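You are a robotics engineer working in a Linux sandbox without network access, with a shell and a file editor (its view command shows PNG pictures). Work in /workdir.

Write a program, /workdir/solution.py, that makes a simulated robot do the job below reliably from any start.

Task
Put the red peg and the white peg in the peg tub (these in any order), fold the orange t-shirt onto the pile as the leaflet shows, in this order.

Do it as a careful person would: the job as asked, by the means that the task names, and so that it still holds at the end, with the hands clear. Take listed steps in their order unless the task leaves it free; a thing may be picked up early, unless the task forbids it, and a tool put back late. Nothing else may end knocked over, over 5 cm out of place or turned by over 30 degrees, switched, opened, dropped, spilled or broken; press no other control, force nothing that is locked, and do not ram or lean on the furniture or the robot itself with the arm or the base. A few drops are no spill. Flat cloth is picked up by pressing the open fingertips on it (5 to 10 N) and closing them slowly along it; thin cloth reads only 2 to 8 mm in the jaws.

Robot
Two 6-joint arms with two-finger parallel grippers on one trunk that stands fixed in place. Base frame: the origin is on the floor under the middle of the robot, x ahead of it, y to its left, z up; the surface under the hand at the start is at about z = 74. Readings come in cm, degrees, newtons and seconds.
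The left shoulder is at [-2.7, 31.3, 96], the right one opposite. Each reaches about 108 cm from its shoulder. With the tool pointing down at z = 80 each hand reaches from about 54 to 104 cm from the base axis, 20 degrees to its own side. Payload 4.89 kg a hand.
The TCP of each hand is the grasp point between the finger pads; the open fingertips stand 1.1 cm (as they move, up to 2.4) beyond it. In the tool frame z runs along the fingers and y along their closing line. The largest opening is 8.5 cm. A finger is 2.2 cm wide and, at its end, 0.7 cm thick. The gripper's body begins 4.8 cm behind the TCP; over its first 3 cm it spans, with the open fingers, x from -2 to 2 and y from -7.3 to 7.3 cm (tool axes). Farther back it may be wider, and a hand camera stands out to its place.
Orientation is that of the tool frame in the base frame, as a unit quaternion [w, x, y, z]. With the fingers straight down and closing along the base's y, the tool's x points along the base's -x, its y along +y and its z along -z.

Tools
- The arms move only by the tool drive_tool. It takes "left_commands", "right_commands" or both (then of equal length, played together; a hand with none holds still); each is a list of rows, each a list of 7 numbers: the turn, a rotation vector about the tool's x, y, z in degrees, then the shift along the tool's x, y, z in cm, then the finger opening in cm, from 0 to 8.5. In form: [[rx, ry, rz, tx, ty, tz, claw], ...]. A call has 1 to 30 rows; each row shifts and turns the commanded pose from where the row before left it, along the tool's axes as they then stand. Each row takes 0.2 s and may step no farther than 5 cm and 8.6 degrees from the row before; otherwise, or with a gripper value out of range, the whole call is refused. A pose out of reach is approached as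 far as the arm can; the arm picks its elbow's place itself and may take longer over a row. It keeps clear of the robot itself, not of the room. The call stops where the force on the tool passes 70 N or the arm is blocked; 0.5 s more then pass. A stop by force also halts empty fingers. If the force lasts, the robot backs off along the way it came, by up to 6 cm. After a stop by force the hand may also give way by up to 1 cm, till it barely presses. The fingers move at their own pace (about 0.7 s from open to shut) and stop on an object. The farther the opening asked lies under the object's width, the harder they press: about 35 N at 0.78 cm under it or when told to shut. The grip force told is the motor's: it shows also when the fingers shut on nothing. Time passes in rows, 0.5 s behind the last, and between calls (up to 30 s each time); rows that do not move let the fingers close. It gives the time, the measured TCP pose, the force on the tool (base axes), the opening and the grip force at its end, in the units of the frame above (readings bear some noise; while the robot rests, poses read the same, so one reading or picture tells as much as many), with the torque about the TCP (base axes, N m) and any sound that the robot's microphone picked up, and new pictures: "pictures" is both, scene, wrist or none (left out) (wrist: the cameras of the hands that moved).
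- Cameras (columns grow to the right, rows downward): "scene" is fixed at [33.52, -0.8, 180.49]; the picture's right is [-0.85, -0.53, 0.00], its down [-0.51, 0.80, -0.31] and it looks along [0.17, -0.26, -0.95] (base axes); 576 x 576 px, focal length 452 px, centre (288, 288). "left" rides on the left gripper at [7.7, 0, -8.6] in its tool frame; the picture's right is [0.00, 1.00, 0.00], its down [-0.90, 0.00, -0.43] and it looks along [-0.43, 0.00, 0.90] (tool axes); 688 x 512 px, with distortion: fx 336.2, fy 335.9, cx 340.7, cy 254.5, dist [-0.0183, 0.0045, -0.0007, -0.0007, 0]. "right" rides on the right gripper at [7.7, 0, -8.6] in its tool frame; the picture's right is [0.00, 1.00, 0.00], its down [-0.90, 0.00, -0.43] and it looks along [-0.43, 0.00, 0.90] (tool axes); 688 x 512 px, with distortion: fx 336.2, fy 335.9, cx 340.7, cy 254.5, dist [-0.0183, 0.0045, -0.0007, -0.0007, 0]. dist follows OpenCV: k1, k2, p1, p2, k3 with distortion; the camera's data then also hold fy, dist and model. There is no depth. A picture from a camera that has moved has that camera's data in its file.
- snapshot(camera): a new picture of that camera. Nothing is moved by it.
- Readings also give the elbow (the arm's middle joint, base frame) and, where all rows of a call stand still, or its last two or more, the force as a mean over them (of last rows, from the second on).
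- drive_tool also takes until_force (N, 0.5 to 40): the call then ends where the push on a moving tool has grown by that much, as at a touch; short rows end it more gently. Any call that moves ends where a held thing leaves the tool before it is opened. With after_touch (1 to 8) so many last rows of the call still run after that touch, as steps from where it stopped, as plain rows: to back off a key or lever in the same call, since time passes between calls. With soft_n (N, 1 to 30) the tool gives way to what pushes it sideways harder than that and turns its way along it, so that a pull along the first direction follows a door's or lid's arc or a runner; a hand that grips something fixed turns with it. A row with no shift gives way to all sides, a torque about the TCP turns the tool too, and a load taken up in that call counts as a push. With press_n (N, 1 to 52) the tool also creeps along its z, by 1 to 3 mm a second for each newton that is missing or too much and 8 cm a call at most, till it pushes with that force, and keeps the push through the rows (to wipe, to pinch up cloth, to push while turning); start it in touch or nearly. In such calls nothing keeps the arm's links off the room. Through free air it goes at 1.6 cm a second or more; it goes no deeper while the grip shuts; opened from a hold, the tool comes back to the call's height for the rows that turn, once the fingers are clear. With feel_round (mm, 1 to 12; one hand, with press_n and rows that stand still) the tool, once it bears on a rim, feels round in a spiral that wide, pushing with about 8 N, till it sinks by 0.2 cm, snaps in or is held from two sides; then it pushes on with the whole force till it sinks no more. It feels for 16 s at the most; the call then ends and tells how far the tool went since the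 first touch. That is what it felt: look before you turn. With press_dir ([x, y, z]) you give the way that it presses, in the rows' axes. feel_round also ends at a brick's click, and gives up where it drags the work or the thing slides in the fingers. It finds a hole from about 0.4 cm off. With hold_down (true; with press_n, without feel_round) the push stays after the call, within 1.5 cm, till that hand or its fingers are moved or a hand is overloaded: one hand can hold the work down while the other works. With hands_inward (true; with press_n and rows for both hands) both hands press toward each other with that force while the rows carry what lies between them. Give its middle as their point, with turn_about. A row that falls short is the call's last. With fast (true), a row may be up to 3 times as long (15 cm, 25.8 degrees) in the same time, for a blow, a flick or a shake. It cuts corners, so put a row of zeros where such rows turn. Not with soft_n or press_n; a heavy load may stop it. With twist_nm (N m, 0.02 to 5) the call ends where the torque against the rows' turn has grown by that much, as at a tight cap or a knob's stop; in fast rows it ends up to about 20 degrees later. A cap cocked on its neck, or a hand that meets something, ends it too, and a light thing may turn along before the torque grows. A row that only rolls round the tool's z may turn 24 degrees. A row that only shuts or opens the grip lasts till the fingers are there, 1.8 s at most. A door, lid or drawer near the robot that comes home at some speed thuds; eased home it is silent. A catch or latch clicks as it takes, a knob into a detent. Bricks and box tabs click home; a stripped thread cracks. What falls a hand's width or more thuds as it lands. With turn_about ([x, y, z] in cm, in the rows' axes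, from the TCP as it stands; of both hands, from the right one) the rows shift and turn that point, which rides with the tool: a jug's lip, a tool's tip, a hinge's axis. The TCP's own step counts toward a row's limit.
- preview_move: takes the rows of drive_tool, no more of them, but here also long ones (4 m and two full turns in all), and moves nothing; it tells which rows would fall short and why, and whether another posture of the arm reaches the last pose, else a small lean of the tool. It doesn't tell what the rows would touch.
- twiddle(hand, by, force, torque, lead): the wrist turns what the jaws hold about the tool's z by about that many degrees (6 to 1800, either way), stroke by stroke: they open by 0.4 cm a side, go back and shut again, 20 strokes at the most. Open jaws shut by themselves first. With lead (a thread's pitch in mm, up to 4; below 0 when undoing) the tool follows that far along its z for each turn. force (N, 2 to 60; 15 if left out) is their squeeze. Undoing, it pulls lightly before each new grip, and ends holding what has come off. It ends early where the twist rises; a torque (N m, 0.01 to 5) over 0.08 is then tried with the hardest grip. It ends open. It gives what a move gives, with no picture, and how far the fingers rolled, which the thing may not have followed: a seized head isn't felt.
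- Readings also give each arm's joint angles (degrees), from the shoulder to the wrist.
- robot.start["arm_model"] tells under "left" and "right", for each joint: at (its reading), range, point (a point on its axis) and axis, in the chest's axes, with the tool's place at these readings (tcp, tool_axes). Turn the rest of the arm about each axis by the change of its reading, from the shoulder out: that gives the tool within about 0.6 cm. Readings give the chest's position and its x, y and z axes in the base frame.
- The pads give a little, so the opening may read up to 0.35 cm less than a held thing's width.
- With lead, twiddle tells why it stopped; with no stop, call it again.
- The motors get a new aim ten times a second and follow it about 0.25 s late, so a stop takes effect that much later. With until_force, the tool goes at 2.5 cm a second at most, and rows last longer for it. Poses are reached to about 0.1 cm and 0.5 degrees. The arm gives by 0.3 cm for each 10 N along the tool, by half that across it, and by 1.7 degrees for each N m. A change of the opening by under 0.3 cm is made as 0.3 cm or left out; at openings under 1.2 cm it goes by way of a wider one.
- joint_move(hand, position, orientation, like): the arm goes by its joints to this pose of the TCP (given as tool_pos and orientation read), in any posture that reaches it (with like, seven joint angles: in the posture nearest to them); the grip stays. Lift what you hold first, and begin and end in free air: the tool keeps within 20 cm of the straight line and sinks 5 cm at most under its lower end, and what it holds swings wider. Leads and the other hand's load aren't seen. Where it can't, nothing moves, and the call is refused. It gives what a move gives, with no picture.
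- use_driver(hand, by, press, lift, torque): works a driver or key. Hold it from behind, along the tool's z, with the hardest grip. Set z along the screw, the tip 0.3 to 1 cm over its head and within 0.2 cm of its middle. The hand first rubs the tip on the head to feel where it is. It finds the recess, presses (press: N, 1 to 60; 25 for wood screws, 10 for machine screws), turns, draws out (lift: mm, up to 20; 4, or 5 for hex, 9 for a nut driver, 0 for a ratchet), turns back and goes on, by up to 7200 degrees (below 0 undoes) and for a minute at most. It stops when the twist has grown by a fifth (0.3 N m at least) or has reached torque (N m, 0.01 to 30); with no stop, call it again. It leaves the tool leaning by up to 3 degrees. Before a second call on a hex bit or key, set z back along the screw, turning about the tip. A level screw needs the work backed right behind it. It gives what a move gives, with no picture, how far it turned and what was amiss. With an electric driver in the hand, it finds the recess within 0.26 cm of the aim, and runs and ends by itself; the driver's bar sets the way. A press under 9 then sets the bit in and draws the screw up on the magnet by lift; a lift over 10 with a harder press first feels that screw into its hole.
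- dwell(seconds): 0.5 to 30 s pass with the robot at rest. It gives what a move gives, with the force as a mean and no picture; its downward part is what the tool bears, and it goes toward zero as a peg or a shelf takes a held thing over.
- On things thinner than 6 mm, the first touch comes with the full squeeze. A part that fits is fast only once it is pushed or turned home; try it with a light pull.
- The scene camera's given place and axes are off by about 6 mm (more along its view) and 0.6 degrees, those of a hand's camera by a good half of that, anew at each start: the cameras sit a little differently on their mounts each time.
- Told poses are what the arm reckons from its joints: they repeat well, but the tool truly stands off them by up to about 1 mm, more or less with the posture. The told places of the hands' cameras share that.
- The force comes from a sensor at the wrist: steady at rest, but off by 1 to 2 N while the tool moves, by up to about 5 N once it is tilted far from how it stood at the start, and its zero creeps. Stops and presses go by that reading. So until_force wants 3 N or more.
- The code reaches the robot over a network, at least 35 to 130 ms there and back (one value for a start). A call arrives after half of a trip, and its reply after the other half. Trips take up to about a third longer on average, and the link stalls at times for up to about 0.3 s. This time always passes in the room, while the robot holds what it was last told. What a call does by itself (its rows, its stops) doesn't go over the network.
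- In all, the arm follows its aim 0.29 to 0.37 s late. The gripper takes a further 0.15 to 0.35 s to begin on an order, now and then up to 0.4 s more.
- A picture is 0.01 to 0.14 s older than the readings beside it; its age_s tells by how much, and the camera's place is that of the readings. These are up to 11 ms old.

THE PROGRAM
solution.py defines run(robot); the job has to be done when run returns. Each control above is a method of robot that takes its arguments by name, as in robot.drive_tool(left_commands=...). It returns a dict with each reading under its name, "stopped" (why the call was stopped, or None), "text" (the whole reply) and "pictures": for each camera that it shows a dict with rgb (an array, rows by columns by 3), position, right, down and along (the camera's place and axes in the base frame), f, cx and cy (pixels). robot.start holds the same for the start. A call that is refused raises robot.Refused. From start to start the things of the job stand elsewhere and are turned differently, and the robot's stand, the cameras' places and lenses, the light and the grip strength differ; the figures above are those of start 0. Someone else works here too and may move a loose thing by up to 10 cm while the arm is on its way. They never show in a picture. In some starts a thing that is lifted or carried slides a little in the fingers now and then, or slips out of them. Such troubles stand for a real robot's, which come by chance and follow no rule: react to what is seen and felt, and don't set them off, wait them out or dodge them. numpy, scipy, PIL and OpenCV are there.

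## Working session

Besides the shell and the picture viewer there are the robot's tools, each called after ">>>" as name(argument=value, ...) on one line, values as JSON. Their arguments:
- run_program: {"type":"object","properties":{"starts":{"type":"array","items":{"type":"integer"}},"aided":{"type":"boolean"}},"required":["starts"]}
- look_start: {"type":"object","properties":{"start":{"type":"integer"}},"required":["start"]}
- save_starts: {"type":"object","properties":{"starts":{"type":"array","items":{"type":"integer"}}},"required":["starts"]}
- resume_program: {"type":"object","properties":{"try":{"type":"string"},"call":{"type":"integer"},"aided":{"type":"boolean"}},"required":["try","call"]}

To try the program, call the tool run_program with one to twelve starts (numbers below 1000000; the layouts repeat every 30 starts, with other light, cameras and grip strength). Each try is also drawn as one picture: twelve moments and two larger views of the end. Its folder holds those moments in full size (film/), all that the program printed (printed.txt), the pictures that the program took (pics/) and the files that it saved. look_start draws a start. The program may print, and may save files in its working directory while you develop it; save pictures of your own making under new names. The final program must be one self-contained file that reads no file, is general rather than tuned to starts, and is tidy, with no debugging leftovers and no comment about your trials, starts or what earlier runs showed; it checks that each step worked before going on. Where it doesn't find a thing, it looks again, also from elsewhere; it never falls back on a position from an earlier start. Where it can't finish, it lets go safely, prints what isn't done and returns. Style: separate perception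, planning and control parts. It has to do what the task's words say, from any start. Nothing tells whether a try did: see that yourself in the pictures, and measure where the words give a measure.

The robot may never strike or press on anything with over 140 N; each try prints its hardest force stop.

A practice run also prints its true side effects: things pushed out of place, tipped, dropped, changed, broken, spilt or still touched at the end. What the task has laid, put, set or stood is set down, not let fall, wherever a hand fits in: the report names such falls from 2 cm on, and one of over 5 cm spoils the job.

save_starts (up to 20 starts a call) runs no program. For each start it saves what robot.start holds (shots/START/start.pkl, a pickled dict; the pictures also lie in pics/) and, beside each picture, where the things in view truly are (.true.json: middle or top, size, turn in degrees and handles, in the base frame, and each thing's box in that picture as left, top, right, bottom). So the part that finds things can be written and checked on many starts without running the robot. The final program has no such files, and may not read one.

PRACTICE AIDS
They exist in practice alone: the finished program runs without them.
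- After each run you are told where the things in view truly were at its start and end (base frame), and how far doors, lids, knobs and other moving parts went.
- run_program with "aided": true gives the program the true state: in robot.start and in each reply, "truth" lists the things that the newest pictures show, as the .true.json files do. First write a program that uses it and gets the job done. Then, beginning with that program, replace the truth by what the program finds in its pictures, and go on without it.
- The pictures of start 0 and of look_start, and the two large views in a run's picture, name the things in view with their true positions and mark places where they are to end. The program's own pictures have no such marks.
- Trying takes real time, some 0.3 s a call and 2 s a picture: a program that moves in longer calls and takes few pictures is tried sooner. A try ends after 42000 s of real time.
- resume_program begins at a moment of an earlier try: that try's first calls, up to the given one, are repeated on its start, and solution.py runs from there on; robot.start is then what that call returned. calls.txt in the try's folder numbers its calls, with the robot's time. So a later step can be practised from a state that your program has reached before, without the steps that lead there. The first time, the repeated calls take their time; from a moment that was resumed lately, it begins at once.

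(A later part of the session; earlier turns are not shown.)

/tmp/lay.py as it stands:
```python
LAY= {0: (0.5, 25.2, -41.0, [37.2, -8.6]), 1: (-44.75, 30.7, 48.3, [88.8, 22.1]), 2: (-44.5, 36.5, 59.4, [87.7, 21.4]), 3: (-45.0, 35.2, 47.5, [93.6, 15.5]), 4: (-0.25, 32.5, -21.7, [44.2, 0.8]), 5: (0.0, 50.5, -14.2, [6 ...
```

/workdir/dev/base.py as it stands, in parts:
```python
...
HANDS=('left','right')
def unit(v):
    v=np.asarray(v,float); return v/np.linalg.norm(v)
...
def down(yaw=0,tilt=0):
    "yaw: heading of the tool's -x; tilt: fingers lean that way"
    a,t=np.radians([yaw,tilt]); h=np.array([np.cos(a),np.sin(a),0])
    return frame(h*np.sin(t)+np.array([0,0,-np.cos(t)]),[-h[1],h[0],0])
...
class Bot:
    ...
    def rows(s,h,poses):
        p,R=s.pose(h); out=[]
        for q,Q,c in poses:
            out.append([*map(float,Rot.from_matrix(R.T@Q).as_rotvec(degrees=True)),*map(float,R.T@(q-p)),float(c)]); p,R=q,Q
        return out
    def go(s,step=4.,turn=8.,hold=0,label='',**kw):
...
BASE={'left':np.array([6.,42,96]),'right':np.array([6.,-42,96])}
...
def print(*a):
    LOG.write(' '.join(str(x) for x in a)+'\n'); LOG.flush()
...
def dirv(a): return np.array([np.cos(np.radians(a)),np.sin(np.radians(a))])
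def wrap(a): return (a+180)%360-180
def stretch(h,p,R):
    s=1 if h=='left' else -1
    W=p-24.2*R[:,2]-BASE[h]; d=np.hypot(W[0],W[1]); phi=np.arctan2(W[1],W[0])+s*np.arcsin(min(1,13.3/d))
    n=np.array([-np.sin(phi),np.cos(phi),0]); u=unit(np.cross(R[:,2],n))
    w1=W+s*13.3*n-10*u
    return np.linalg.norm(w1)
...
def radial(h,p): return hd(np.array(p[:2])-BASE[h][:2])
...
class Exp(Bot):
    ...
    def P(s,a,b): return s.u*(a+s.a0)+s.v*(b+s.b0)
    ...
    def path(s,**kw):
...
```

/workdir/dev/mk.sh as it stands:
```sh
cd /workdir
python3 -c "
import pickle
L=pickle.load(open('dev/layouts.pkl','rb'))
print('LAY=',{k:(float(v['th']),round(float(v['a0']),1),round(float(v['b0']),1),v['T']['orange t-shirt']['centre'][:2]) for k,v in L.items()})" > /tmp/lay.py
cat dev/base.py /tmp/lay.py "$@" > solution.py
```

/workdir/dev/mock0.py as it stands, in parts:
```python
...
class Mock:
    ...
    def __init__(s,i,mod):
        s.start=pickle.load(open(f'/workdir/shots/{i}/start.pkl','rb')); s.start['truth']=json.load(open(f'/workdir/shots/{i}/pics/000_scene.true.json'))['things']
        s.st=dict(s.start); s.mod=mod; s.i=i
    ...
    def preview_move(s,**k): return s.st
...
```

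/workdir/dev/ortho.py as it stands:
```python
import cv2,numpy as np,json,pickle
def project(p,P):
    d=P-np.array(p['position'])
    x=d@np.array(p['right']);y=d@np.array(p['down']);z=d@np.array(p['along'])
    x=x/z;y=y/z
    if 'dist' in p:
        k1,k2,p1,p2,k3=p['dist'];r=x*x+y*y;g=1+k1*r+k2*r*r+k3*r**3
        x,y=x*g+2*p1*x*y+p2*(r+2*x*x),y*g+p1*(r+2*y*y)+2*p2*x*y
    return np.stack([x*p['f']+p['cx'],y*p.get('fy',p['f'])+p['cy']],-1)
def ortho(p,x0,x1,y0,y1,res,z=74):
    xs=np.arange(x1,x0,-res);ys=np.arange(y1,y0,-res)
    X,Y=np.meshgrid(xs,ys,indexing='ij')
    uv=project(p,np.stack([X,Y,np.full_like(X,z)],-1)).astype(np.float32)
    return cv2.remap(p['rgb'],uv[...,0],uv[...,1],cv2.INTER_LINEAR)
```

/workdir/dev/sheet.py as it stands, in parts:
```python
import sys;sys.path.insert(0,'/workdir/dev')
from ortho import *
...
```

View /tmp/a.png

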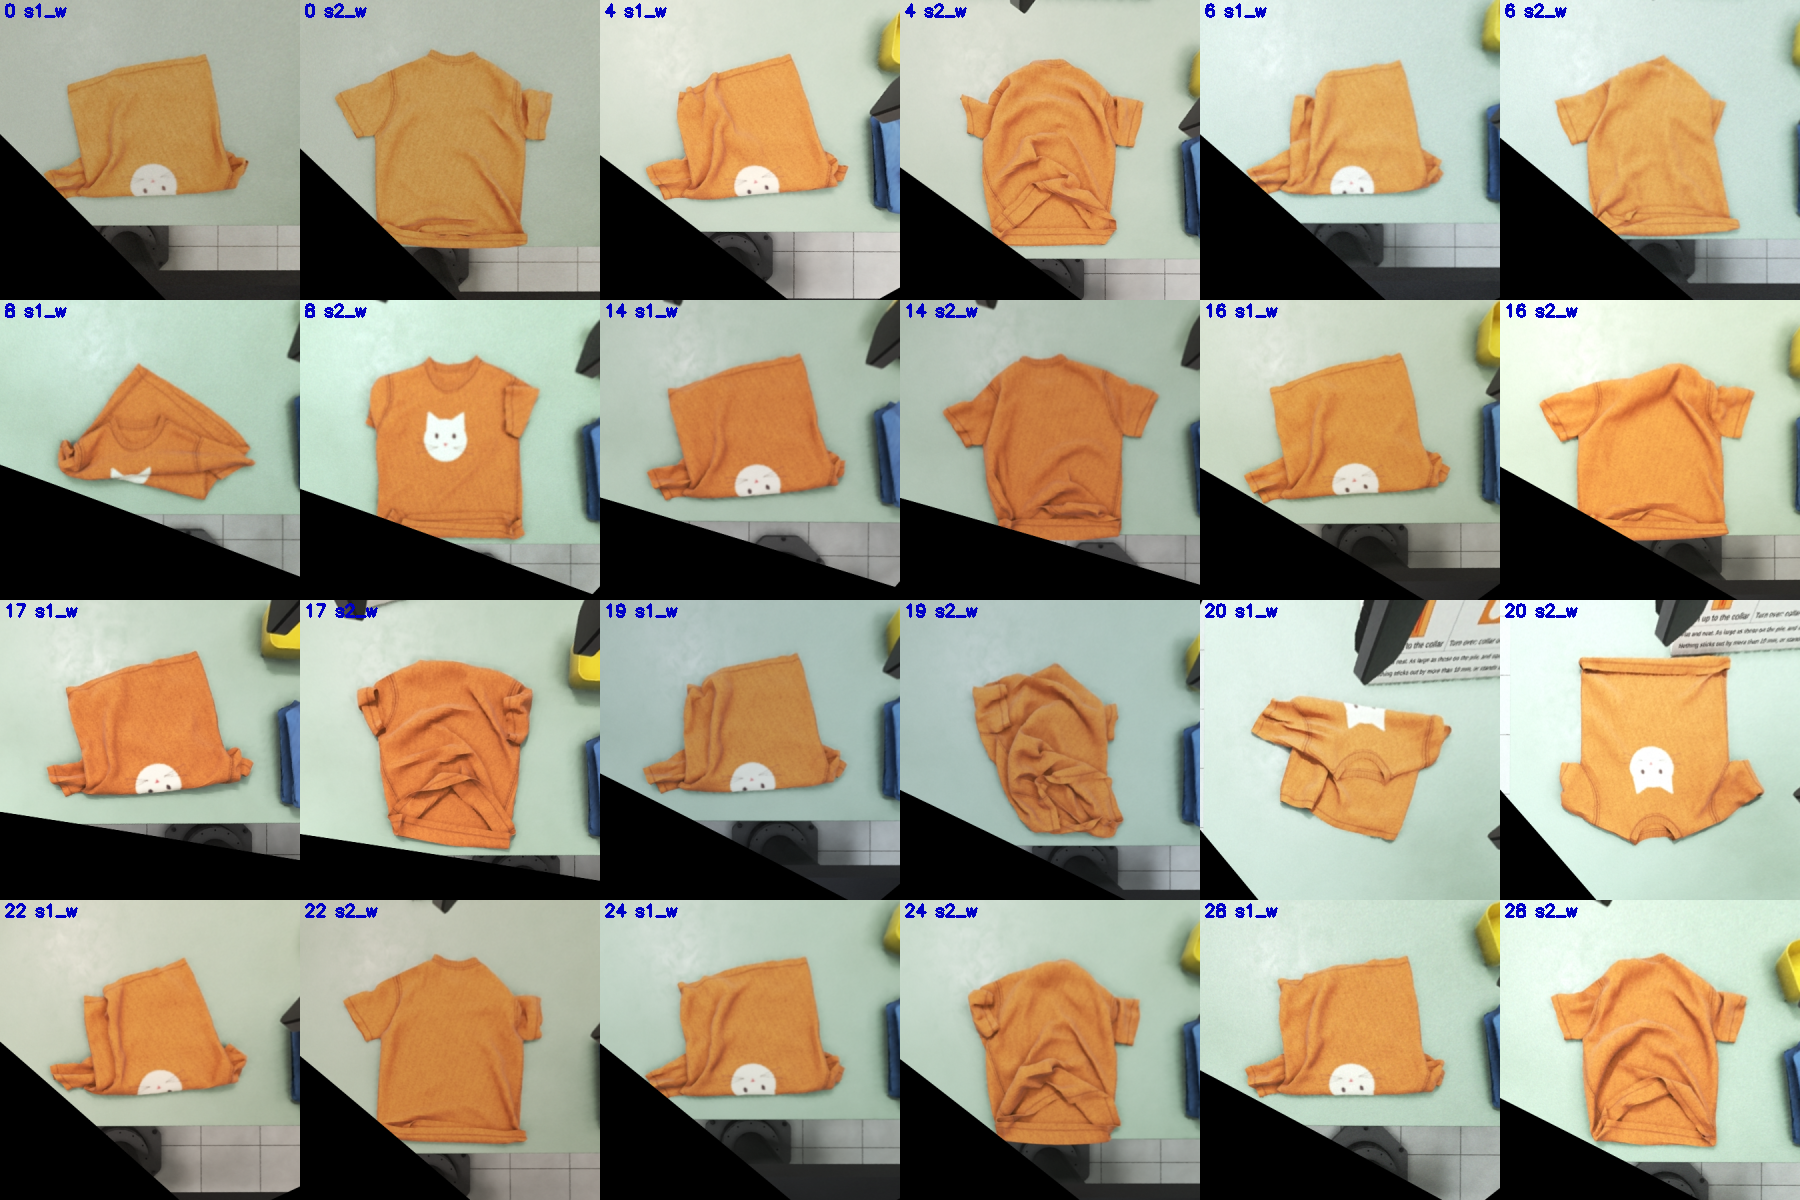

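```bash
cd /workdir; python3 -c "
import pickle
s=pickle.load(open('shots/0/start.pkl','rb'))
print(s.keys())
import json
print(json.dumps(s['arm_model']))
print(s['text'][:1500])
"
cat > dev/e4.py <<'EOF'
def run(robot):
    b=Bot(robot); rng=np.random.default_rng(int(abs(robot.start['left_tool_pos'][0])*100)); out=[]
    b.go(left=(np.array([55,35,112.]),down(0),3.),right=(np.array([55,-35,112.]),down(0),3.),step=4.9)
    for i in range(260):
        c=np.array([rng.uniform(38,78),rng.uniform(-20,20),92]); phi=90+rng.choice([-1,1])*rng.uniform(20,130); sep=rng.uniform(12,20)
        d=np.append(dirv(phi),0); P={}
        for h,sg in (('left',1),('right',-1)):
            yaw=wrap(phi+rng.choice([0,90,180,270]))
            if abs(wrap(yaw-radial(h,c)))>150: yaw=wrap(yaw+180)
            t=rng.uniform(0,30); away=unit(sg*d[:2]+[0,sg])
            t*=-np.sign(dirv(yaw)@away)
            R=down(yaw,t); p=c+sg*d*sep/2-TIP*R[:,2]
            P[h]=[(p+[0,sg*30,0],down(yaw/2,t/2),3.),(p+[0,sg*30,0],R,3.),(p,R,3.)]
        if max(stretch(h,*P[h][k][:2]) for h in HANDS for k in (1,2))>80: continue
        try: r=robot.preview_move(**{h+'_commands':b.rows(h,P[h]) for h in HANDS})
        except robot.Refused as e: print('refused',e); continue
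        out.append((P,r['text'],{k:v for k,v in r.items() if k not in('text','pictures')}))
    pickle.dump(out,open('prev.pkl','wb'))
EOF
sh dev/mk.sh dev/e4.py
```

```text
dict_keys(['stopped', 'text', 'time', 'left_tool_pos', 'left_orientation', 'left_wrist_force', 'left_wrist_torque', 'left_width', 'left_grip_force', 'left_joint angles', 'left_elbow', 'right_tool_pos', 'right_orientation', 'right_wrist_force', 'right_wrist_torque', 'right_width', 'right_grip_force', 'right_joint angles', 'right_elbow', 'chest position', 'chest axes', 'pictures', 'arm_model'])
{"left": {"at": [39.25, 20.61, 0.0, 80.5, 101.11, 90.03, 39.22], "range": [[-170.0, 170.0], [-95.0, 112.0], [0.0, 0.0], [2.0, 164.0], [-66.0, 273.0], [-170.0, 170.0], [-175.0, 175.0]], "point": [[6.0, 42.0, 0.0], [-2.73, 31.31, 0.0], [-2.73, 31.31, 0.0], [17.14, 31.99, 39.78], [46.93, 7.65, 32.22], [38.89, -2.18, 32.22], [46.64, -8.5, 22.22]], "axis": [[0.0, 0.0, -1.0], [0.6327, 0.7744, 0.0], [0.0, 0.0, 0.0], [0.6327, 0.7744, 0.0], [-0.6327, -0.7744, 0.0], [0.7744, -0.6327, 0.0], [-0.0003, -0.0004, 1.0]], "slides": [false, false, false, false, false, false, false], "tcp": [46.64, -8.5, 8.02], "tool_axes": [[-1.0, 0.0005, -0.0003], [0.0005, 1.0, 0.0004], [0.0003, 0.0004, -1.0]]}, "right": {"at": [-31.23, -3.6, 0.0, 101.56, 98.05, 89.96, -31.19], "range": [[-170.0, 170.0], [-95.0, 112.0], [0.0, 0.0], [2.0, 164.0], [-66.0, 273.0], [-170.0, 170.0], [-175.0, 175.0]], "point": [[6.0, -42.0, 0.0], [13.15, -30.2, 0.0], [13.15, -30.2, 0.0], [4.08, -40.02, 42.42], [37.28, -60.15, 36.98], [43.86, -49.29, 36.98], [52.43, -54.47, 27.0]], "axis": [[0.0, 0.0, 1.0], [0.5184, 0.8551, 0.0], [0.0, 0.0, 0.0], [0.5184, 0.8551, 0.0], [-0.5184, -0.8551, 0.0], [-0.8551, 0.5184, -0.0014], [0.0016, -0.0001, -1.0]], "slides": [false, false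, false, false, false, false, false], "tcp": [52.45, -54.47, 12.79], "tool_axes": [[-1.0, 0.0007, -0.0016], [0.0007, 1.0, -0.0001], [0.0016, -0.0001, -1.0]]}}
time: 0.0
left_tool_pos: [46.64, -8.52, 104.03]
left_orientation: [0.0, 0.0, 1.0, 0.0]
left_wrist_force: [0.0, 0.0, 0.0]
left_wrist_torque: [0.0, 0.0, 0.0]
left_width: 8.51
left_grip_force: 0.1
left_joint angles: [39.3, 20.6, 0.0, 80.5, 101.1, 90.0, 39.2]
left_elbow: [17.09, 31.99, 135.8]
right_tool_pos: [52.45, -54.49, 108.81]
right_orientation: [0.001, 0.0, 1.0, 0.0]
right_wrist_force: [0.0, 0.0, 0.0]
right_wrist_torque: [0.0, 0.0, 0.0]
right_width: 8.51
right_grip_force: 0.0
right_joint angles: [-31.2, -3.6, 0.0, 101.6, 98.0, 90.0, -31.2]
right_elbow: [4.1, -39.99, 138.39]
chest position: [-0.01, -0.0, 96.01]
chest axes: [[1.0, -0.0002, 0.0], [0.0002, 1.0, 0.0], [0.0, 0.0, 1.0]]
```

>>> run_program(starts=[5,10,15], aided=true)

```text
start 5: the program ran to its end; ended at 16 s after 227 calls; force stops 0; side effects: none; picture: runs/006_start5/film.png
truly, at the start (base frame, cm): red peg middle [63.1, -22.5, 79.0], turned -74.0 degrees; peg tub top [90.1, -18.5, 74.4], turned -88.0 degrees; white peg middle [69.8, -25.0, 79.0], turned -94.0 degrees; orange t-shirt middle [68.0, 11.7, 77.2], its own corners (two of the hem, then the upper outer ends) [[76.0, 11.4, 74.1], [68.7, 11.3, 74.1], [64.0, 21.9, 74.1], [72.8, 3.5, 74.1]], the middle of its top edge [59.9, 14.7, 74.5], 20% lying open; folded blue t-shirt middle [66.3, -24.2, 77.1], turned -85.0 degrees; folded blue t-shirt middle [67.5, -23.5, 75.0], turned -87.0 degrees
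truly, at the end (base frame, cm): red peg middle [63.1, -22.5, 79.0], turned -74.0 degrees; peg tub top [90.1, -18.5, 74.4], turned -88.0 degrees; white peg middle [69.8, -25.0, 79.0], turned -94.0 degrees; orange t-shirt middle [68.0, 11.7, 77.2], its own corners (two of the hem, then the upper outer ends) [[76.0, 11.4, 74.1], [68.7, 11.3, 74.1], [64.0, 21.9, 74.1], [72.8, 3.5, 74.1]], the middle of its top edge [59.9, 14.7, 74.5], 20% lying open; folded blue t-shirt middle [66.3, -24.2, 77.1], turned -85.0 degrees; folded blue t-shirt middle [67.5, -23.5, 75.0], turned -87.0 degrees

start 10: the program ran to its end; ended at 12 s after 232 calls; force stops 0; side effects: none; picture: runs/006_start10/film.png
truly, at the start (base frame, cm): red peg middle [71.5, -15.4, 79.0], turned -76.0 degrees; peg tub top [98.2, -13.7, 74.4], turned -115.0 degrees; white peg middle [78.1, -18.2, 79.0], turned -96.0 degrees; orange t-shirt middle [73.8, 21.7, 77.2], its own corners (two of the hem, then the upper outer ends) [[81.8, 21.4, 74.1], [74.5, 21.3, 74.1], [69.8, 31.9, 74.1], [78.6, 13.5, 74.1]], the middle of its top edge [65.7, 24.7, 74.5], 21% lying open; folded blue t-shirt middle [74.6, -17.3, 77.1], turned -87.0 degrees; folded blue t-shirt middle [75.7, -16.7, 75.0], turned -89.0 degrees
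truly, at the end (base frame, cm): red peg middle [71.5, -15.4, 79.0], turned -76.0 degrees; peg tub top [98.2, -13.7, 74.4], turned -115.0 degrees; white peg middle [78.1, -18.2, 79.0], turned -96.0 degrees; orange t-shirt middle [73.8, 21.7, 77.2], its own corners (two of the hem, then the upper outer ends) [[81.8, 21.4, 74.1], [74.5, 21.3, 74.1], [69.8, 31.9, 74.1], [78.6, 13.5, 74.1]], the middle of its top edge [65.7, 24.7, 74.5], 21% lying open; folded blue t-shirt middle [74.6, -17.3, 77.1], turned -87.0 degrees

start 15: the program ran to its end; ended at 21 s after 228 calls; force stops 0; side effects: none; picture: runs/006_start15/film.png
truly, at the start (base frame, cm): red peg middle [67.8, -13.2, 79.0], turned -70.0 degrees; peg tub top [96.6, -14.6, 74.4], turned -89.0 degrees; white peg middle [74.7, -15.3, 79.0], turned -90.0 degrees; orange t-shirt middle [73.7, 20.1, 77.2], its own corners (two of the hem, then the upper outer ends) [[81.6, 20.9, 74.1], [74.4, 19.8, 74.1], [68.4, 29.8, 74.1], [79.5, 12.7, 74.1]], the middle of its top edge [65.3, 22.1, 74.5], 21% lying open; folded blue t-shirt middle [71.0, -14.7, 77.1], turned -81.0 degrees; folded blue t-shirt middle [72.2, -13.6, 75.0], turned -83.0 degrees
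truly, at the end (base frame, cm): red peg middle [67.8, -13.2, 79.0], turned -70.0 degrees; peg tub top [96.6, -14.6, 74.4], turned -89.0 degrees; white peg middle [74.7, -15.3, 79.0], turned -90.0 degrees; orange t-shirt middle [73.7, 20.1, 77.2], its own corners (two of the hem, then the upper outer ends) [[81.6, 20.9, 74.1], [74.4, 19.8, 74.1], [68.4, 29.8, 74.1], [79.5, 12.7, 74.1]], the middle of its top edge [65.3, 22.1, 74.5], 21% lying open; folded blue t-shirt middle [71.0, -14.7, 77.1], turned -81.0 degrees
```

```bash
cd /workdir; python3 -c "
import pickle,collections,re
for s in (5,10,15):
    o=pickle.load(open(f'runs/006_start{s}/prev.pkl','rb'))
    print(len(o)); c=collections.Counter(re.sub(r'[-0-9.]+','#',t)[:400] for P,t,k in o)
    for t,n in c.most_common(6): print(n,repr(t))
print(o[0][1]);print(o[0][2])
"; head -5 runs/006_start5/log.txt
```

```text
226
200 'every row is in reach'
6 'left hand would fall short: row # (row #: the arm would meet the other arm; short by # cm and # degrees; another posture of the arm reaches the last pose)\nright hand would fall short: row # (row #: the arm would meet the other arm; short by # cm and # degrees; another posture of the arm reaches the last pose)'
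6 'right hand would fall short: row #, # (row #: joint # at its end (# is at the shoulder); short by # cm and # degrees; another posture of the arm reaches the last pose)'
3 'left hand would fall short: row # (row #: joint # at its end (# is at the shoulder); short by # cm and # degrees; another posture of the arm reaches the last pose)'
3 'left hand would fall short: row #, # (row #: joint # at its end (# is at the shoulder); short by # cm and # degrees; another posture of the arm reaches the last pose)'
2 'right hand would fall short: row # (row #: joint # at its end (# is at the shoulder); short by # cm and # degrees; another posture of the arm reaches the last pose)'
231
206 'every row is in reach'
14 'left hand would fall short: row # (row #: the arm would meet the other arm; short by # cm and # degrees; another posture of the arm reaches the last pose)\nright hand would fall short: row # (row #: the arm would meet the other arm; short by # cm and # degrees; another posture of the arm reaches the last pose)'
5 'left hand would fall short: row #, # (row #: joint # at its end (# is at the shoulder); short by # cm and # degrees; another posture of the arm reaches the last pose)'
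2 'right hand would fall short: row # (row #: joint # at its end (# is at the shoulder); short by # cm and # degrees; another posture of the arm reaches the last pose)'
2 'right hand would fall short: row #, # (row #: joint # at its end (# is at the shoulder); short by # cm and # degrees; another posture of the arm reaches the last pose)'
1 "left hand would fall short: row # (row #: the arm would meet the robot's body; short by # cm and # degrees; another posture of the arm reaches the last pose)"
227
192 'every row is in reach'
12 'left hand would fall short: row # (row #: the arm would meet the other arm; short by # cm and # degrees; another posture of the arm reaches the last pose)\nright hand would fall short: row # (row #: the arm would meet the other arm; short by # cm and # degrees; another posture of the arm reaches the last pose)'
6 'left hand would fall short: row # (row #: the arm would meet the other arm; short by # cm and # degrees; another posture of the arm reaches the last pose)'
4 'left hand would fall short: row #, # (row #: joint # at its end (# is at the shoulder); short by # cm and # degrees; another posture of the arm reaches the last pose)'
4 'right hand would fall short: row # (row #: joint # at its end (# is at the shoulder); short by # cm and # degrees; another posture of the arm reaches the last pose)'
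4 'left hand would fall short: row # (row #: joint # at its end (# is at the shoulder); short by # cm and # degrees; another posture of the arm reaches the last pose)'
every row is in reach
{'stopped': None, 'every row is in reach': '', 'truth': [{'name': 'red peg', 'centre': [67.8, -13.2, 79.0], 'size': [8.4, 2.1, 1.6], 'yaw': -70.0, 'tilt': 0, 'foot_top_z': [78.2, 79.8]}, {'name': 'peg tub', 'top': [96.6, -14.6, 74.4], 'size': [12.2, 9.2], 'yaw': -89.0}, {'name': 'white peg', 'centre': [74.7, -15.3, 79.0], 'size': [8.4, 2.1, 1.6], 'yaw': -90.0, 'tilt': 0, 'foot_top_z': [78.2, 79.8]}, {'name': 'orange t-shirt', 'centre': [73.7, 20.1, 77.2], 'corners': [[84.0, 15.5, 74.4], [68.5, 31.7, 74.8], [63.7, 24.2, 74.2], [81.2, 10.5, 74.3]], 'top_z': 85.1, 'own_corners': [[81.6, 20.9, 74.1], [74.4, 19.8, 74.1], [68.4, 29.8, 74.1], [79.5, 12.7, 74.1]], 'lies_open': 0.21, 'neck': [65.3, 22.1, 74.5]}, {'name': 'folded blue t-shirt', 'centre': [71.0, -14.7, 77.1], 'size': [18.9, 22.9, 2.1], 'yaw': -81.0, 'tilt': 0, 'foot_top_z': [76.1, 78.2]}]}
[] t=1.5 real=6 stop=None l:[54.96, 35.03, 111.99] err=0.05 w=3.04 F=[0.0, 0.3, -0.3] r:[54.99, -34.99, 112.04] err=0.04 w=3.0 F=[0.1, 0.5, 0.0]
```

```bash
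cd /workdir; cat > dev/arm.py <<'EOF'
import numpy as np
from scipy.spatial.transform import Rotation as Rot
UP=np.array([0,0,1.]); BASE={'left':np.array([6.,42,96]),'right':np.array([6.,-42,96])}
def unit(v): v=np.asarray(v,float); return v/np.linalg.norm(v)
def chain(h,p,R):
    s=1 if h=='left' else -1; z=R[:,2]
    w3=p-24.2*z; W=w3-BASE[h]; d=np.hypot(W[0],W[1]); phi=np.arctan2(W[1],W[0])+s*np.arcsin(min(1,13.4/d))
    f=np.array([np.cos(phi),np.sin(phi),0]); n=np.array([-f[1],f[0],0]); u=unit(np.cross(z,n))
    w2=w3-10*u; w1=w2+s*12.7*n; v=w1-BASE[h]; x,y=v@f,v[2]; D=np.hypot(x,y)
    el=np.arctan2(y,x)+np.arccos(np.clip((42.5**2+D*D-39.2**2)/(2*42.5*D),-1,1))
    e=BASE[h]+42.5*(f*np.cos(el)+UP*np.sin(el))
    roll=np.degrees(np.arctan2(-R[:,0]@np.cross(u,z),-R[:,0]@u))
    bend=np.degrees(np.arccos(np.clip((D*D-42.5**2-39.2**2)/(2*42.5*39.2),-1,1)))
    caps=[(BASE[h]-s*13.8*n,e-s*13.8*n,5.5),(e,w1,4.),(w1+s*3*n,w2,4.),(w2-3*u,w3,4.),(w3-3*z,p-9*z,4.),
          (p-6*z-5*R[:,1],p-6*z+5*R[:,1],2.),(p-6*z,p+1.5*z,2.),(p-10*z+7*R[:,0]-1*R[:,1],p-10*z+7*R[:,0]+1*R[:,1],2.5)]
    return dict(D=D,roll=roll,caps=caps,bend=bend,el=np.degrees(el),phi=np.degrees(phi),pitch=np.degrees(np.arctan2(z@f,-z[2])),side=np.degrees(np.arcsin(z@n)))
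def segd(a,b,c,d):
    t=np.linspace(0,1,15)[:,None]; P=a+(b-a)*t; e=d-c; k=np.clip((P-c)@e/(e@e),0,1)[:,None]
    return np.linalg.norm(P-c-k*e,axis=1).min()
def gap(L,Rr):
    return min((segd(a,b,c,d)-r-q,i,j) for i,(a,b,r) in enumerate(L['caps']) for j,(c,d,q) in enumerate(Rr['caps']))
if __name__=='__main__':
    import pickle,re
    rows=[]
    for s in (5,10,15):
        for P,t,k in pickle.load(open(f'/workdir/runs/006_start{s}/prev.pkl','rb')):
            L,Rr=[chain(h,*P[h][-1][:2]) for h in ('left','right')]
            if 'joint' in t or 'body' in t:
                h='left' if t.startswith('left') else 'right'; C=L if h=='left' else Rr
                if s==5: print(t[:90],{k:round(v) for k,v in C.items() if k!='caps'},{k:round(v) for k,v in chain(h,*P[h][1][:2]).items() if k!='caps'})
                continue
            g=min(gap(*[chain(h,P[h][1][0]*(1-f)+P[h][2][0]*f,P[h][2][1]) for h in ('left','right')]) for f in (.7,.8,.9,1))
            rows.append((g,'meet' in t))
    rows.sort()
    print([(round(g[0],1),g[1],g[2],int(m)) for g,m in rows if g[0]<2.5 or m])
EOF
python3 dev/arm.py | sed 's/np.float64//g'
```

```text
right hand would fall short: row 3 (row 3: joint 6 at its end (1 is at the shoulder); shor {'D': 68, 'roll': 165, 'bend': 68, 'el': 53, 'phi': 32, 'pitch': -28, 'side': 8} {'D': 53, 'roll': -172, 'bend': 99, 'el': 73, 'phi': 6, 'pitch': -29, 'side': -4}
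left hand would fall short: row 3 (row 3: joint 6 at its end (1 is at the shoulder); short {'D': 65, 'roll': -163, 'bend': 74, 'el': 57, 'phi': -27, 'pitch': -20, 'side': -7} {'D': 53, 'roll': 172, 'bend': 100, 'el': 75, 'phi': -1, 'pitch': -21, 'side': 3}
right hand would fall short: row 2, 3 (row 2: joint 6 at its end (1 is at the shoulder); s {'D': 65, 'roll': 143, 'bend': 75, 'el': 50, 'phi': 42, 'pitch': 21, 'side': -17} {'D': 45, 'roll': 165, 'bend': 113, 'el': 73, 'phi': 17, 'pitch': 26, 'side': -7}
left hand would fall short: row 2, 3 (row 2: the arm would meet the robot's body; short by {'D': 23, 'roll': -142, 'bend': 147, 'el': 112, 'phi': -36, 'pitch': 20, 'side': 16} {'D': 23, 'roll': 80, 'bend': 148, 'el': 180, 'phi': 104, 'pitch': -4, 'side': -25}
right hand would fall short: row 2, 3 (row 2: joint 6 at its end (1 is at the shoulder); s {'D': 70, 'roll': 159, 'bend': 63, 'el': 50, 'phi': 5, 'pitch': -11, 'side': 4} {'D': 68, 'roll': -179, 'bend': 68, 'el': 53, 'phi': -18, 'pitch': -12, 'side': 0}
left hand would fall short: row 2, 3 (row 2: joint 6 at its end (1 is at the shoulder); sh {'D': 35, 'roll': -134, 'bend': 130, 'el': 93, 'phi': -27, 'pitch': 13, 'side': 14} {'D': 24, 'roll': 172, 'bend': 146, 'el': 114, 'phi': 29, 'pitch': 19, 'side': -3}
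left hand would fall short: row 2, 3 (row 2: joint 6 at its end (1 is at the shoulder); sh {'D': 55, 'roll': -161, 'bend': 96, 'el': 72, 'phi': -13, 'pitch': -13, 'side': -4} {'D': 49, 'roll': 168, 'bend': 106, 'el': 79, 'phi': 18, 'pitch': -13, 'side': 3}
left hand would fall short: row 2, 3 (row 2: joint 6 at its end (1 is at the shoulder); sh {'D': 58, 'roll': -145, 'bend': 89, 'el': 62, 'phi': -51, 'pitch': 10, 'side': 7} {'D': 36, 'roll': -171, 'bend': 128, 'el': 93, 'phi': -24, 'pitch': 12, 'side': 2}
right hand would fall short: row 2, 3 (row 2: joint 6 at its end (1 is at the shoulder); s {'D': 60, 'roll': 145, 'bend': 85, 'el': 62, 'phi': 41, 'pitch': 2, 'side': -1} {'D': 42, 'roll': 172, 'bend': 118, 'el': 87, 'phi': 13, 'pitch': 2, 'side': 0}
right hand would fall short: row 2 (row 2: joint 6 at its end (1 is at the shoulder); shor {'D': 67, 'roll': 154, 'bend': 70, 'el': 54, 'phi': 6, 'pitch': -6, 'side': 3} {'D': 65, 'roll': 178, 'bend': 75, 'el': 57, 'phi': -18, 'pitch': -6, 'side': 0}
left hand would fall short: row 2, 3 (row 2: joint 6 at its end (1 is at the shoulder); sh {'D': 55, 'roll': -147, 'bend': 95, 'el': 66, 'phi': -40, 'pitch': 12, 'side': 8} {'D': 37, 'roll': -177, 'bend': 127, 'el': 90, 'phi': -9, 'pitch': 15, 'side': 1}
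left hand would fall short: row 3 (row 3: the arm would meet the robot's body; short by 24 {'D': 23, 'roll': 3, 'bend': 148, 'el': 115, 'phi': -16, 'pitch': 22, 'side': 1} {'D': 21, 'roll': -78, 'bend': 150, 'el': 135, 'phi': 66, 'pitch': 5, 'side': -21}
right hand would fall short: row 2, 3 (row 2: joint 6 at its end (1 is at the shoulder); s {'D': 53, 'roll': 140, 'bend': 98, 'el': 65, 'phi': 52, 'pitch': 19, 'side': -16} {'D': 30, 'roll': 168, 'bend': 137, 'el': 95, 'phi': 23, 'pitch': 24, 'side': -5}
left hand would fall short: row 2 (row 2: joint 6 at its end (1 is at the shoulder); short {'D': 55, 'roll': -151, 'bend': 95, 'el': 71, 'phi': -6, 'pitch': -12, 'side': -7} {'D': 53, 'roll': -180, 'bend': 99, 'el': 74, 'phi': 24, 'pitch': -14, 'side': 0}
right hand would fall short: row 2, 3 (row 2: joint 6 at its end (1 is at the shoulder); s {'D': 77, 'roll': 153, 'bend': 41, 'el': 38, 'phi': 34, 'pitch': -20, 'side': 10} {'D': 61, 'roll': 174, 'bend': 84, 'el': 63, 'phi': 12, 'pitch': -22, 'side': 3}
left hand would fall short: row 3 (row 3: joint 6 at its end (1 is at the shoulder); short {'D': 71, 'roll': -163, 'bend': 59, 'el': 47, 'phi': -46, 'pitch': -4, 'side': -1} {'D': 50, 'roll': 176, 'bend': 104, 'el': 77, 'phi': -25, 'pitch': -4, 'side': 0}
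left hand would fall short: row 2, 3 (row 2: joint 6 at its end (1 is at the shoulder); sh {'D': 48, 'roll': -150, 'bend': 109, 'el': 81, 'phi': -19, 'pitch': -6, 'side': -4} {'D': 40, 'roll': 173, 'bend': 122, 'el': 93, 'phi': 18, 'pitch': -7, 'side': 1}
left hand would fall short: row 3 (row 3: joint 6 at its end (1 is at the shoulder); short {'D': 39, 'roll': -146, 'bend': 124, 'el': 89, 'phi': -38, 'pitch': 10, 'side': 7} {'D': 24, 'roll': 162, 'bend': 147, 'el': 123, 'phi': 15, 'pitch': 12, 'side': -4}
right hand would fall short: row 2, 3 (row 2: joint 6 at its end (1 is at the shoulder); s {'D': 59, 'roll': 169, 'bend': 88, 'el': 66, 'phi': 10, 'pitch': -14, 'side': 3} {'D': 55, 'roll': -164, 'bend': 96, 'el': 71, 'phi': -19, 'pitch': -13, 'side': -4}
left hand would fall short: row 2 (row 2: joint 6 at its end (1 is at the shoulder); short {'D': 59, 'roll': -149, 'bend': 88, 'el': 65, 'phi': -23, 'pitch': -4, 'side': -2} {'D': 49, 'roll': -178, 'bend': 107, 'el': 79, 'phi': 7, 'pitch': -4, 'side': 0}
[((-7.1), 3, 4, 1), ((-7.1), 3, 3, 0), ((-6.8), 3, 3, 1), ((-6.6), 3, 4, 1), ((-5.6), 3, 3, 1), ((-4.1), 3, 4, 1), ((-4.0), 4, 3, 1), ((-3.9), 3, 4, 1), ((-3.6), 3, 3, 1), ((-3.4), 1, 4, 1), ((-3.4), 3, 4, 1), ((-3.0), 4, 3, 1), ((-2.9), 3, 3, 1), ((-2.8), 3, 3, 1), ((-2.7), 4, 3, 1), ((-2.6), 0, 4, 1), ((-2.5), 3, 3, 1), ((-2.4), 3, 3, 1), ((-2.3), 7, 7, 1), ((-2.3), 7, 7, 1), ((-2.0), 3, 4, 1), ((-1.8), 3, 3, 1), ((-1.7), 2, 3, 1), ((-1.6), 4, 3, 0), ((-1.6), 3, 4, 0), ((-1.5), 4, 3, 0), ((-1.4), 3, 4, 1), ((-1.3), 4, 7, 0), ((-1.3), 7, 7, 1), ((-1.3), 5, 5, 0), ((-1.2), 5, 5, 1), ((-1.0), 3, 4, 1), ((-1.0), 4, 3, 1), ((-0.8), 3, 4, 0), ((-0.8), 4, 3, 1), ((-0.8), 3, 3, 1), ((-0.7), 3, 4, 1), ((-0.7), 3, 4, 0), ((-0.6), 4, 3, 0), ((-0.6), 5, 5, 0), ((-0.5), 7, 7, 0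), ((-0.5), 5, 5, 0), ((-0.4), 3, 4, 1), ((-0.4), 5, 5, 0), ((-0.4), 3, 4, 1), ((-0.4), 5, 5, 0), ((-0.3), 1, 4, 1), ((-0.3), 3, 4, 1), ((-0.3), 5, 5, 0), ((-0.3), 7, 7, 0), ((-0.2), 5, 5, 0), ((-0.1), 4, 3, 0), ((-0.1), 7, 7, 0), ((-0.1), 5, 5, 0), ((-0.1), 5, 5, 0), ((-0.0), 2, 3, 1), ((0.1), 4, 3, 0), ((0.1), 4, 1, 0), ((0.1), 5, 5, 0), ((0.1), 5, 5, 0), ((0.2), 3, 4, 0), ((0.2), 5, 5, 0), ((0.2), 3, 4, 0), ((0.3), 4, 7, 0), ((0.3), 4, 3, 0), ((0.3), 5, 7, 0), ((0.3), 4, 0, 1), ((0.3), 5, 5, 0), ((0.3), 4, 0, 0), ((0.5), 5, 7, 0), ((0.5), 3, 4, 0), ((0.5), 7, 7, 0), ((0.6), 4, 3, 0), ((0.6), 3, 4, 0), ((0.6), 4, 3, 0), ((0.7), 3, 4, 0), ((0.7), 7, 5, 0), ((0.8), 5, 5, 0), ((0.8), 5, 5, 0), ((0.8), 5, 5, 0), ((0.8), 3, 4, 0), ((0.9), 5, 5, 0), ((1.0), 5, 5, 0), ((1.0), 5, 5, 0), ((1.0), 5, 5, 0), ((1.1), 5, 5, 0), ((1.1), 3, 4, 0), ((1.1), 5, 5, 0), ((1.1), 4, 3, 0), ((1.2), 5, 5, 0), ((1.3), 5, 5, 0), ((1.3), 4, 3, 0), ((1.4), 4, 1, 0), ((1.4), 5, 5, 0), ((1.4), 4, 1, 0), ((1.4), 3, 4, 0), ((1.5), 3, 4, 0), ((1.5), 0, 4, 1), ((1.5), 5, 5, 0), ((1.6), 3, 4, 0), ((1.6), 5, 5, 0), ((1.6), 5, 5, 0), ((1.6), 5, 7, 0), ((1.6), 7, 7, 0), ((1.7), 4, 3, 0), ((1.7), 3, 4, 0), ((1.7), 7, 5, 0), ((1.8), 3, 4, 0), ((1.8), 3, 0, 1), ((1.8), 7, 5, 0), ((1.8), 4, 1, 0), ((1.9), 5, 5, 0), ((1.9), 3, 4, 0), ((1.9), 4, 3, 0), ((1.9), 5, 5, 0), ((1.9), 4, 3, 0), ((1.9), 4, 7, 0), ((2.0), 5, 5, 0), ((2.0), 5, 5, 0), ((2.0), 5, 5, 0), ((2.0), 7, 7, 0), ((2.0), 3, 4, 0), ((2.1), 4, 7, 0), ((2.1), 3, 4, 0), ((2.1), 5, 5, 0), ((2.1), 4, 3, 0), ((2.1), 5, 5, 0), ((2.1), 3, 4, 0), ((2.1), 7, 7, 0), ((2.1), 4, 7, 0), ((2.1), 5, 7, 0), ((2.2), 7, 7, 0), ((2.2), 5, 5, 0), ((2.2), 3, 4, 0), ((2.2), 5, 5, 0), ((2.3), 5, 5, 0), ((2.3), 4, 1, 0), ((2.3), 7, 7, 0), ((2.3), 7, 7, 0), ((2.4), 0, 4, 0), ((2.4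), 5, 5, 0), ((2.4), 5, 5, 0), ((2.5), 5, 7, 0), ((2.5), 5, 5, 0), ((2.7), 4, 0, 1)]
```

```bash
cd /workdir; cat > dev/chain.py <<'EOF'
import numpy as np, cv2
def sim(rows,start,L=40,N=20,drag=0.013,lin=0.5,tau=.12,mu=.5,T=None,dt=.002):
    "rows: list of (a,z) at 0.2 s; returns history"
    pts=np.array([start]+list(rows),float); ts=np.arange(len(pts))*.2; T=T or ts[-1]+.8
    l=L/N; X=np.stack([np.full(N+1,start[0],float),start[1]-l*np.arange(N+1)],1); V=X*0; h=np.array(start,float); h1=h.copy(); H=[]
    w=np.ones(N+1); w[0]=0
    for k in range(int(T/dt)):
        t=k*dt; aim=np.array([np.interp(t,ts,pts[:,i]) for i in (0,1)]); h1+=(aim-h1)*dt/(tau*.6); h+=(h1-h)*dt/(tau*.6)
        tg=np.gradient(X,axis=0); tg/=np.linalg.norm(tg,axis=1)[:,None]+1e-9; n=np.stack([-tg[:,1],tg[:,0]],1); vn=(V*n).sum(1)
        V+=dt*(np.array([0,-981.])-lin*V-(drag*np.abs(vn)*vn)[:,None]*n)
        P=X+V*dt; P[0]=h
        pen=np.clip(-P[:,1],0,None); P[:,1]+=pen; P0=P.copy()
        d=np.diff(P,axis=0); ln=np.linalg.norm(d,axis=1); u=d/ln[:,None]
        A=np.diag(w[:-1]+w[1:]+1e-6); c=-(u[:-1]*u[1:]).sum(1)*w[1:-1]; A+=np.diag(c,1)+np.diag(c,-1)
        lam=np.linalg.solve(A,ln-l); P[:-1]+=(w[:-1]*lam)[:,None]*u; P[1:]-=(w[1:]*lam)[:,None]*u
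        p2=np.clip(-P[:,1],0,None); P[:,1]+=p2; pen=(pen+p2)*(P[:,1]<1e-3); dx=P[:,0]-X[:,0]; P[:,0]-=np.sign(dx)*np.minimum(np.abs(dx),mu*pen)*w
        V=(P-X)/dt; X=P
        if k%25==0: H.append(X.copy())
    return np.array(H)
def draw(H,title):
    im=np.full((260,400,3),255,np.uint8)
    for i,X in enumerate(H):
        if i%2 and i<len(H)-1: continue
        f=i/len(H); cv2.polylines(im,[np.stack([230+X[:,0]*4,250-X[:,1]*4],1).astype(np.int32)],False,(int(255*(1-f)),0,int(255*f)),1,cv2.LINE_AA)
    cv2.putText(im,f'{title} end={H[-1][-1,0]:.0f} max={H[-1][:,0].max():.0f}',(3,14),0,.45,(0,0,0),1); cv2.line(im,(230,20),(230,255),(0,160,0),1); return im
if __name__=='__main__':
    ims=[]
    for drag,lin in ((0.013,.5),(0.03,2.)):
      for name,st,rows in [
        ('old',(-30,46),[(-15,46),(0,46),(-4,33),(-12,21),(-20,10),(-24,3)]),
        ('p1',(-28,44),[(-14,44),(0,44),(0,44),(0,30),(-4,17),(-12,6),(-16,3)]),
        ('p2',(-28,44),[(-14,44),(0,44),(0,44),(0,44),(0,30),(-4,17),(-12,6),(-16,3)]),
        ('pump',(0,44),[(-13,44),(-26,44),(-26,44),(-13,44),(0,44),(0,40),(0,26),(-4,13),(-10,4)]),
        ('pump2',(0,44),[(-13,44),(-26,44),(-26,44),(-13,44),(0,44),(0,32),(-2,18),(-8,6),(-10,3)]),
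        ('small',(-14,43),[(0,43),(0,43),(0,39),(-3,28),(-12,18),(-22,9),(-28,3)]),
        ]: ims.append(draw(sim(rows,st,drag=drag,lin=lin),name))
    cv2.imwrite('/tmp/a.png',np.vstack([np.hstack(ims[i:i+3]) for i in range(0,12,3)]))
EOF
python3 dev/chain.py
```

```text
(no output)
```

View /tmp/a.png

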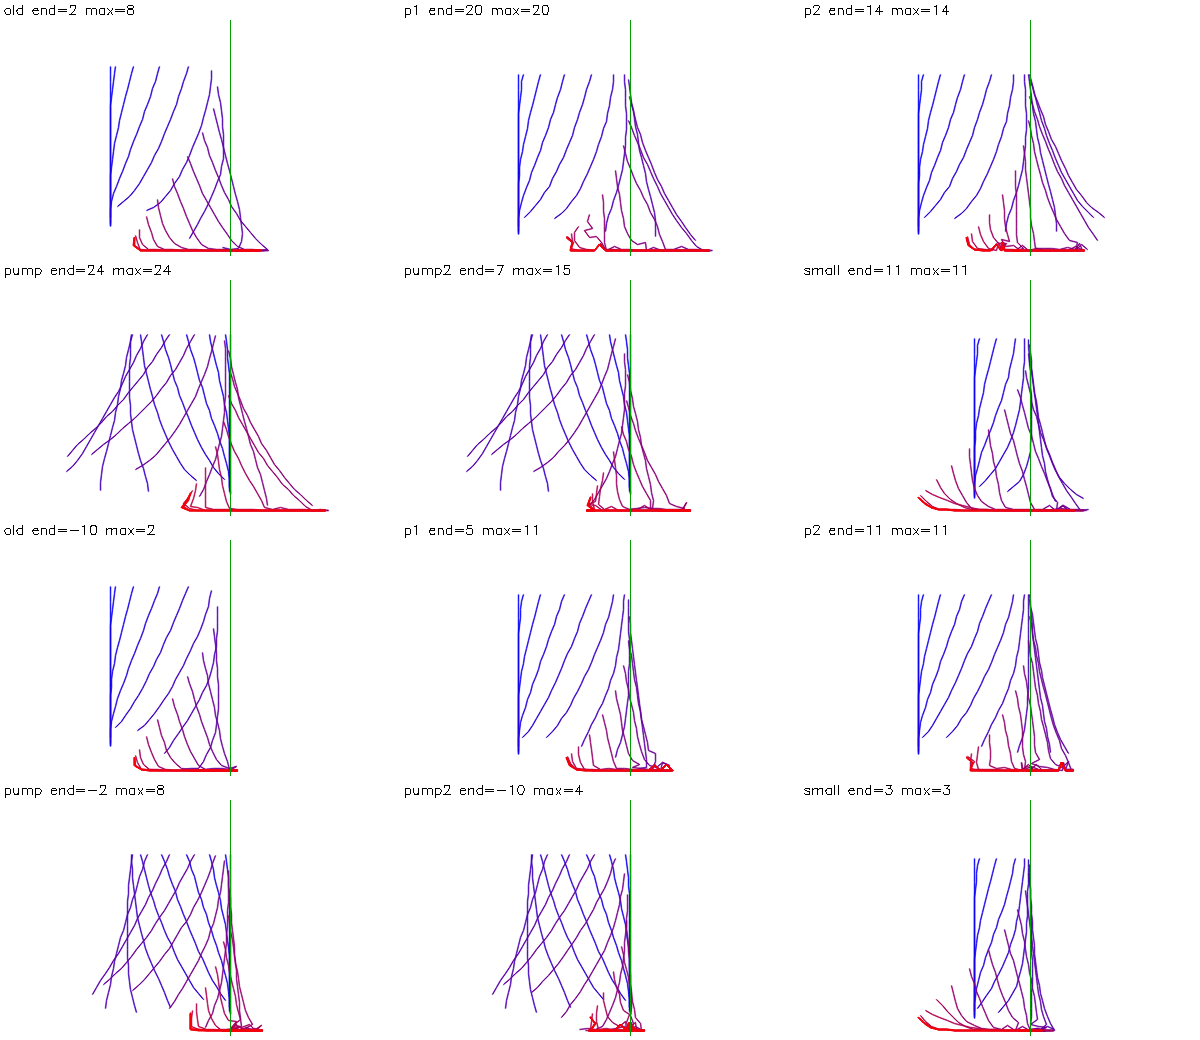

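```bash
cd /workdir; cat > dev/col.py <<'EOF'
import sys;sys.path.insert(0,'/workdir/dev')
from ortho import *
L=pickle.load(open('dev/layouts.pkl','rb'))
from collections import defaultdict
S=defaultdict(list)
for i in range(40):
    s=pickle.load(open(f'shots/{i}/start.pkl','rb')); l=L[i%30]; T=l['T']
    P=lambda a,b,z:np.append(l['u']*(a+l['a0'])+l['v']*(b+l['b0']),z)
    for cam,p in s['pictures'].items():
        vis={o['name'] for o in json.load(open(f'shots/{i}/pics/000_{cam}.true.json'))['things']}
        f=cv2.blur(p['rgb'],(3,3))
        pts={'table':[P(a,b,74) for a in(8,25) for b in(-30,5,55)],'floor':[P(-8,b,74) for b in (-30,-10,10,50,70)]}
        if 'orange t-shirt' in vis: pts['shirt']=[np.array(T['orange t-shirt']['centre'])+[dx,dy,0] for dx in(-3,3) for dy in (-3,3)]
        if 'peg tub' in vis: pts['tub']=[np.array(T['peg tub']['centre'])+[dx,dy,0] for dx in(-3,3) for dy in (-3,3)]
        if 'red peg' in vis:
            pts['pile']=[np.array(T['pile']['centre'])+np.append(l['u']*da+l['v']*db,1.1) for da in(-7,7) for db in (-7,7)]
            if cam!='scene': pts['red']=[np.array(T['red peg']['centre'])+[0,0,.8]]
        for k,v in pts.items():
            d=np.array(v)-p['position']; ok=d@np.array(p['along'])>5; uv=project(p,np.array(v))[ok].round().astype(int); uv=uv[(uv[:,0]>0)&(uv[:,0]<f.shape[1])&(uv[:,1]>0)&(uv[:,1]<(f.shape[0] if cam=='scene' else 330))]
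            if len(uv): S[k].append(np.median(f[uv[:,1],uv[:,0]],0))
for k,v in S.items():
    v=np.array(v); h=cv2.cvtColor((v[None]/255).astype(np.float32),cv2.COLOR_RGB2HSV)[0]
    print(k,len(v),'H',np.percentile(h[:,0],[0,5,15,50,85,95,100]).round(),'S',np.percentile(h[:,1],[0,5,15,50,85,95,100]).round(2),'V',np.percentile(h[:,2],[0,5,15,50,85,95,100]).round(2))
ims=[cv2.resize(pickle.load(open(f'shots/{i}/start.pkl','rb'))['pictures']['scene']['rgb'],(300,300))[...,::-1] for i in range(30)]
ims=[cv2.putText(im.copy(),str(i),(4,20),0,.7,(0,0,255),2) for i,im in enumerate(ims)]
cv2.imwrite('/tmp/a.png',np.vstack([np.hstack(ims[i:i+6]) for i in range(0,30,6)]))
EOF
python3 dev/col.py
```

```text
Traceback (most recent call last):
  File "/workdir/dev/col.py", line 14, in <module>
    if 'peg tub' in vis: pts['tub']=[np.array(T['peg tub']['centre'])+[dx,dy,0] for dx in(-3,3) for dy in (-3,3)]
                                              ~^^^^^^^^^^^
KeyError: 'peg tub'
```

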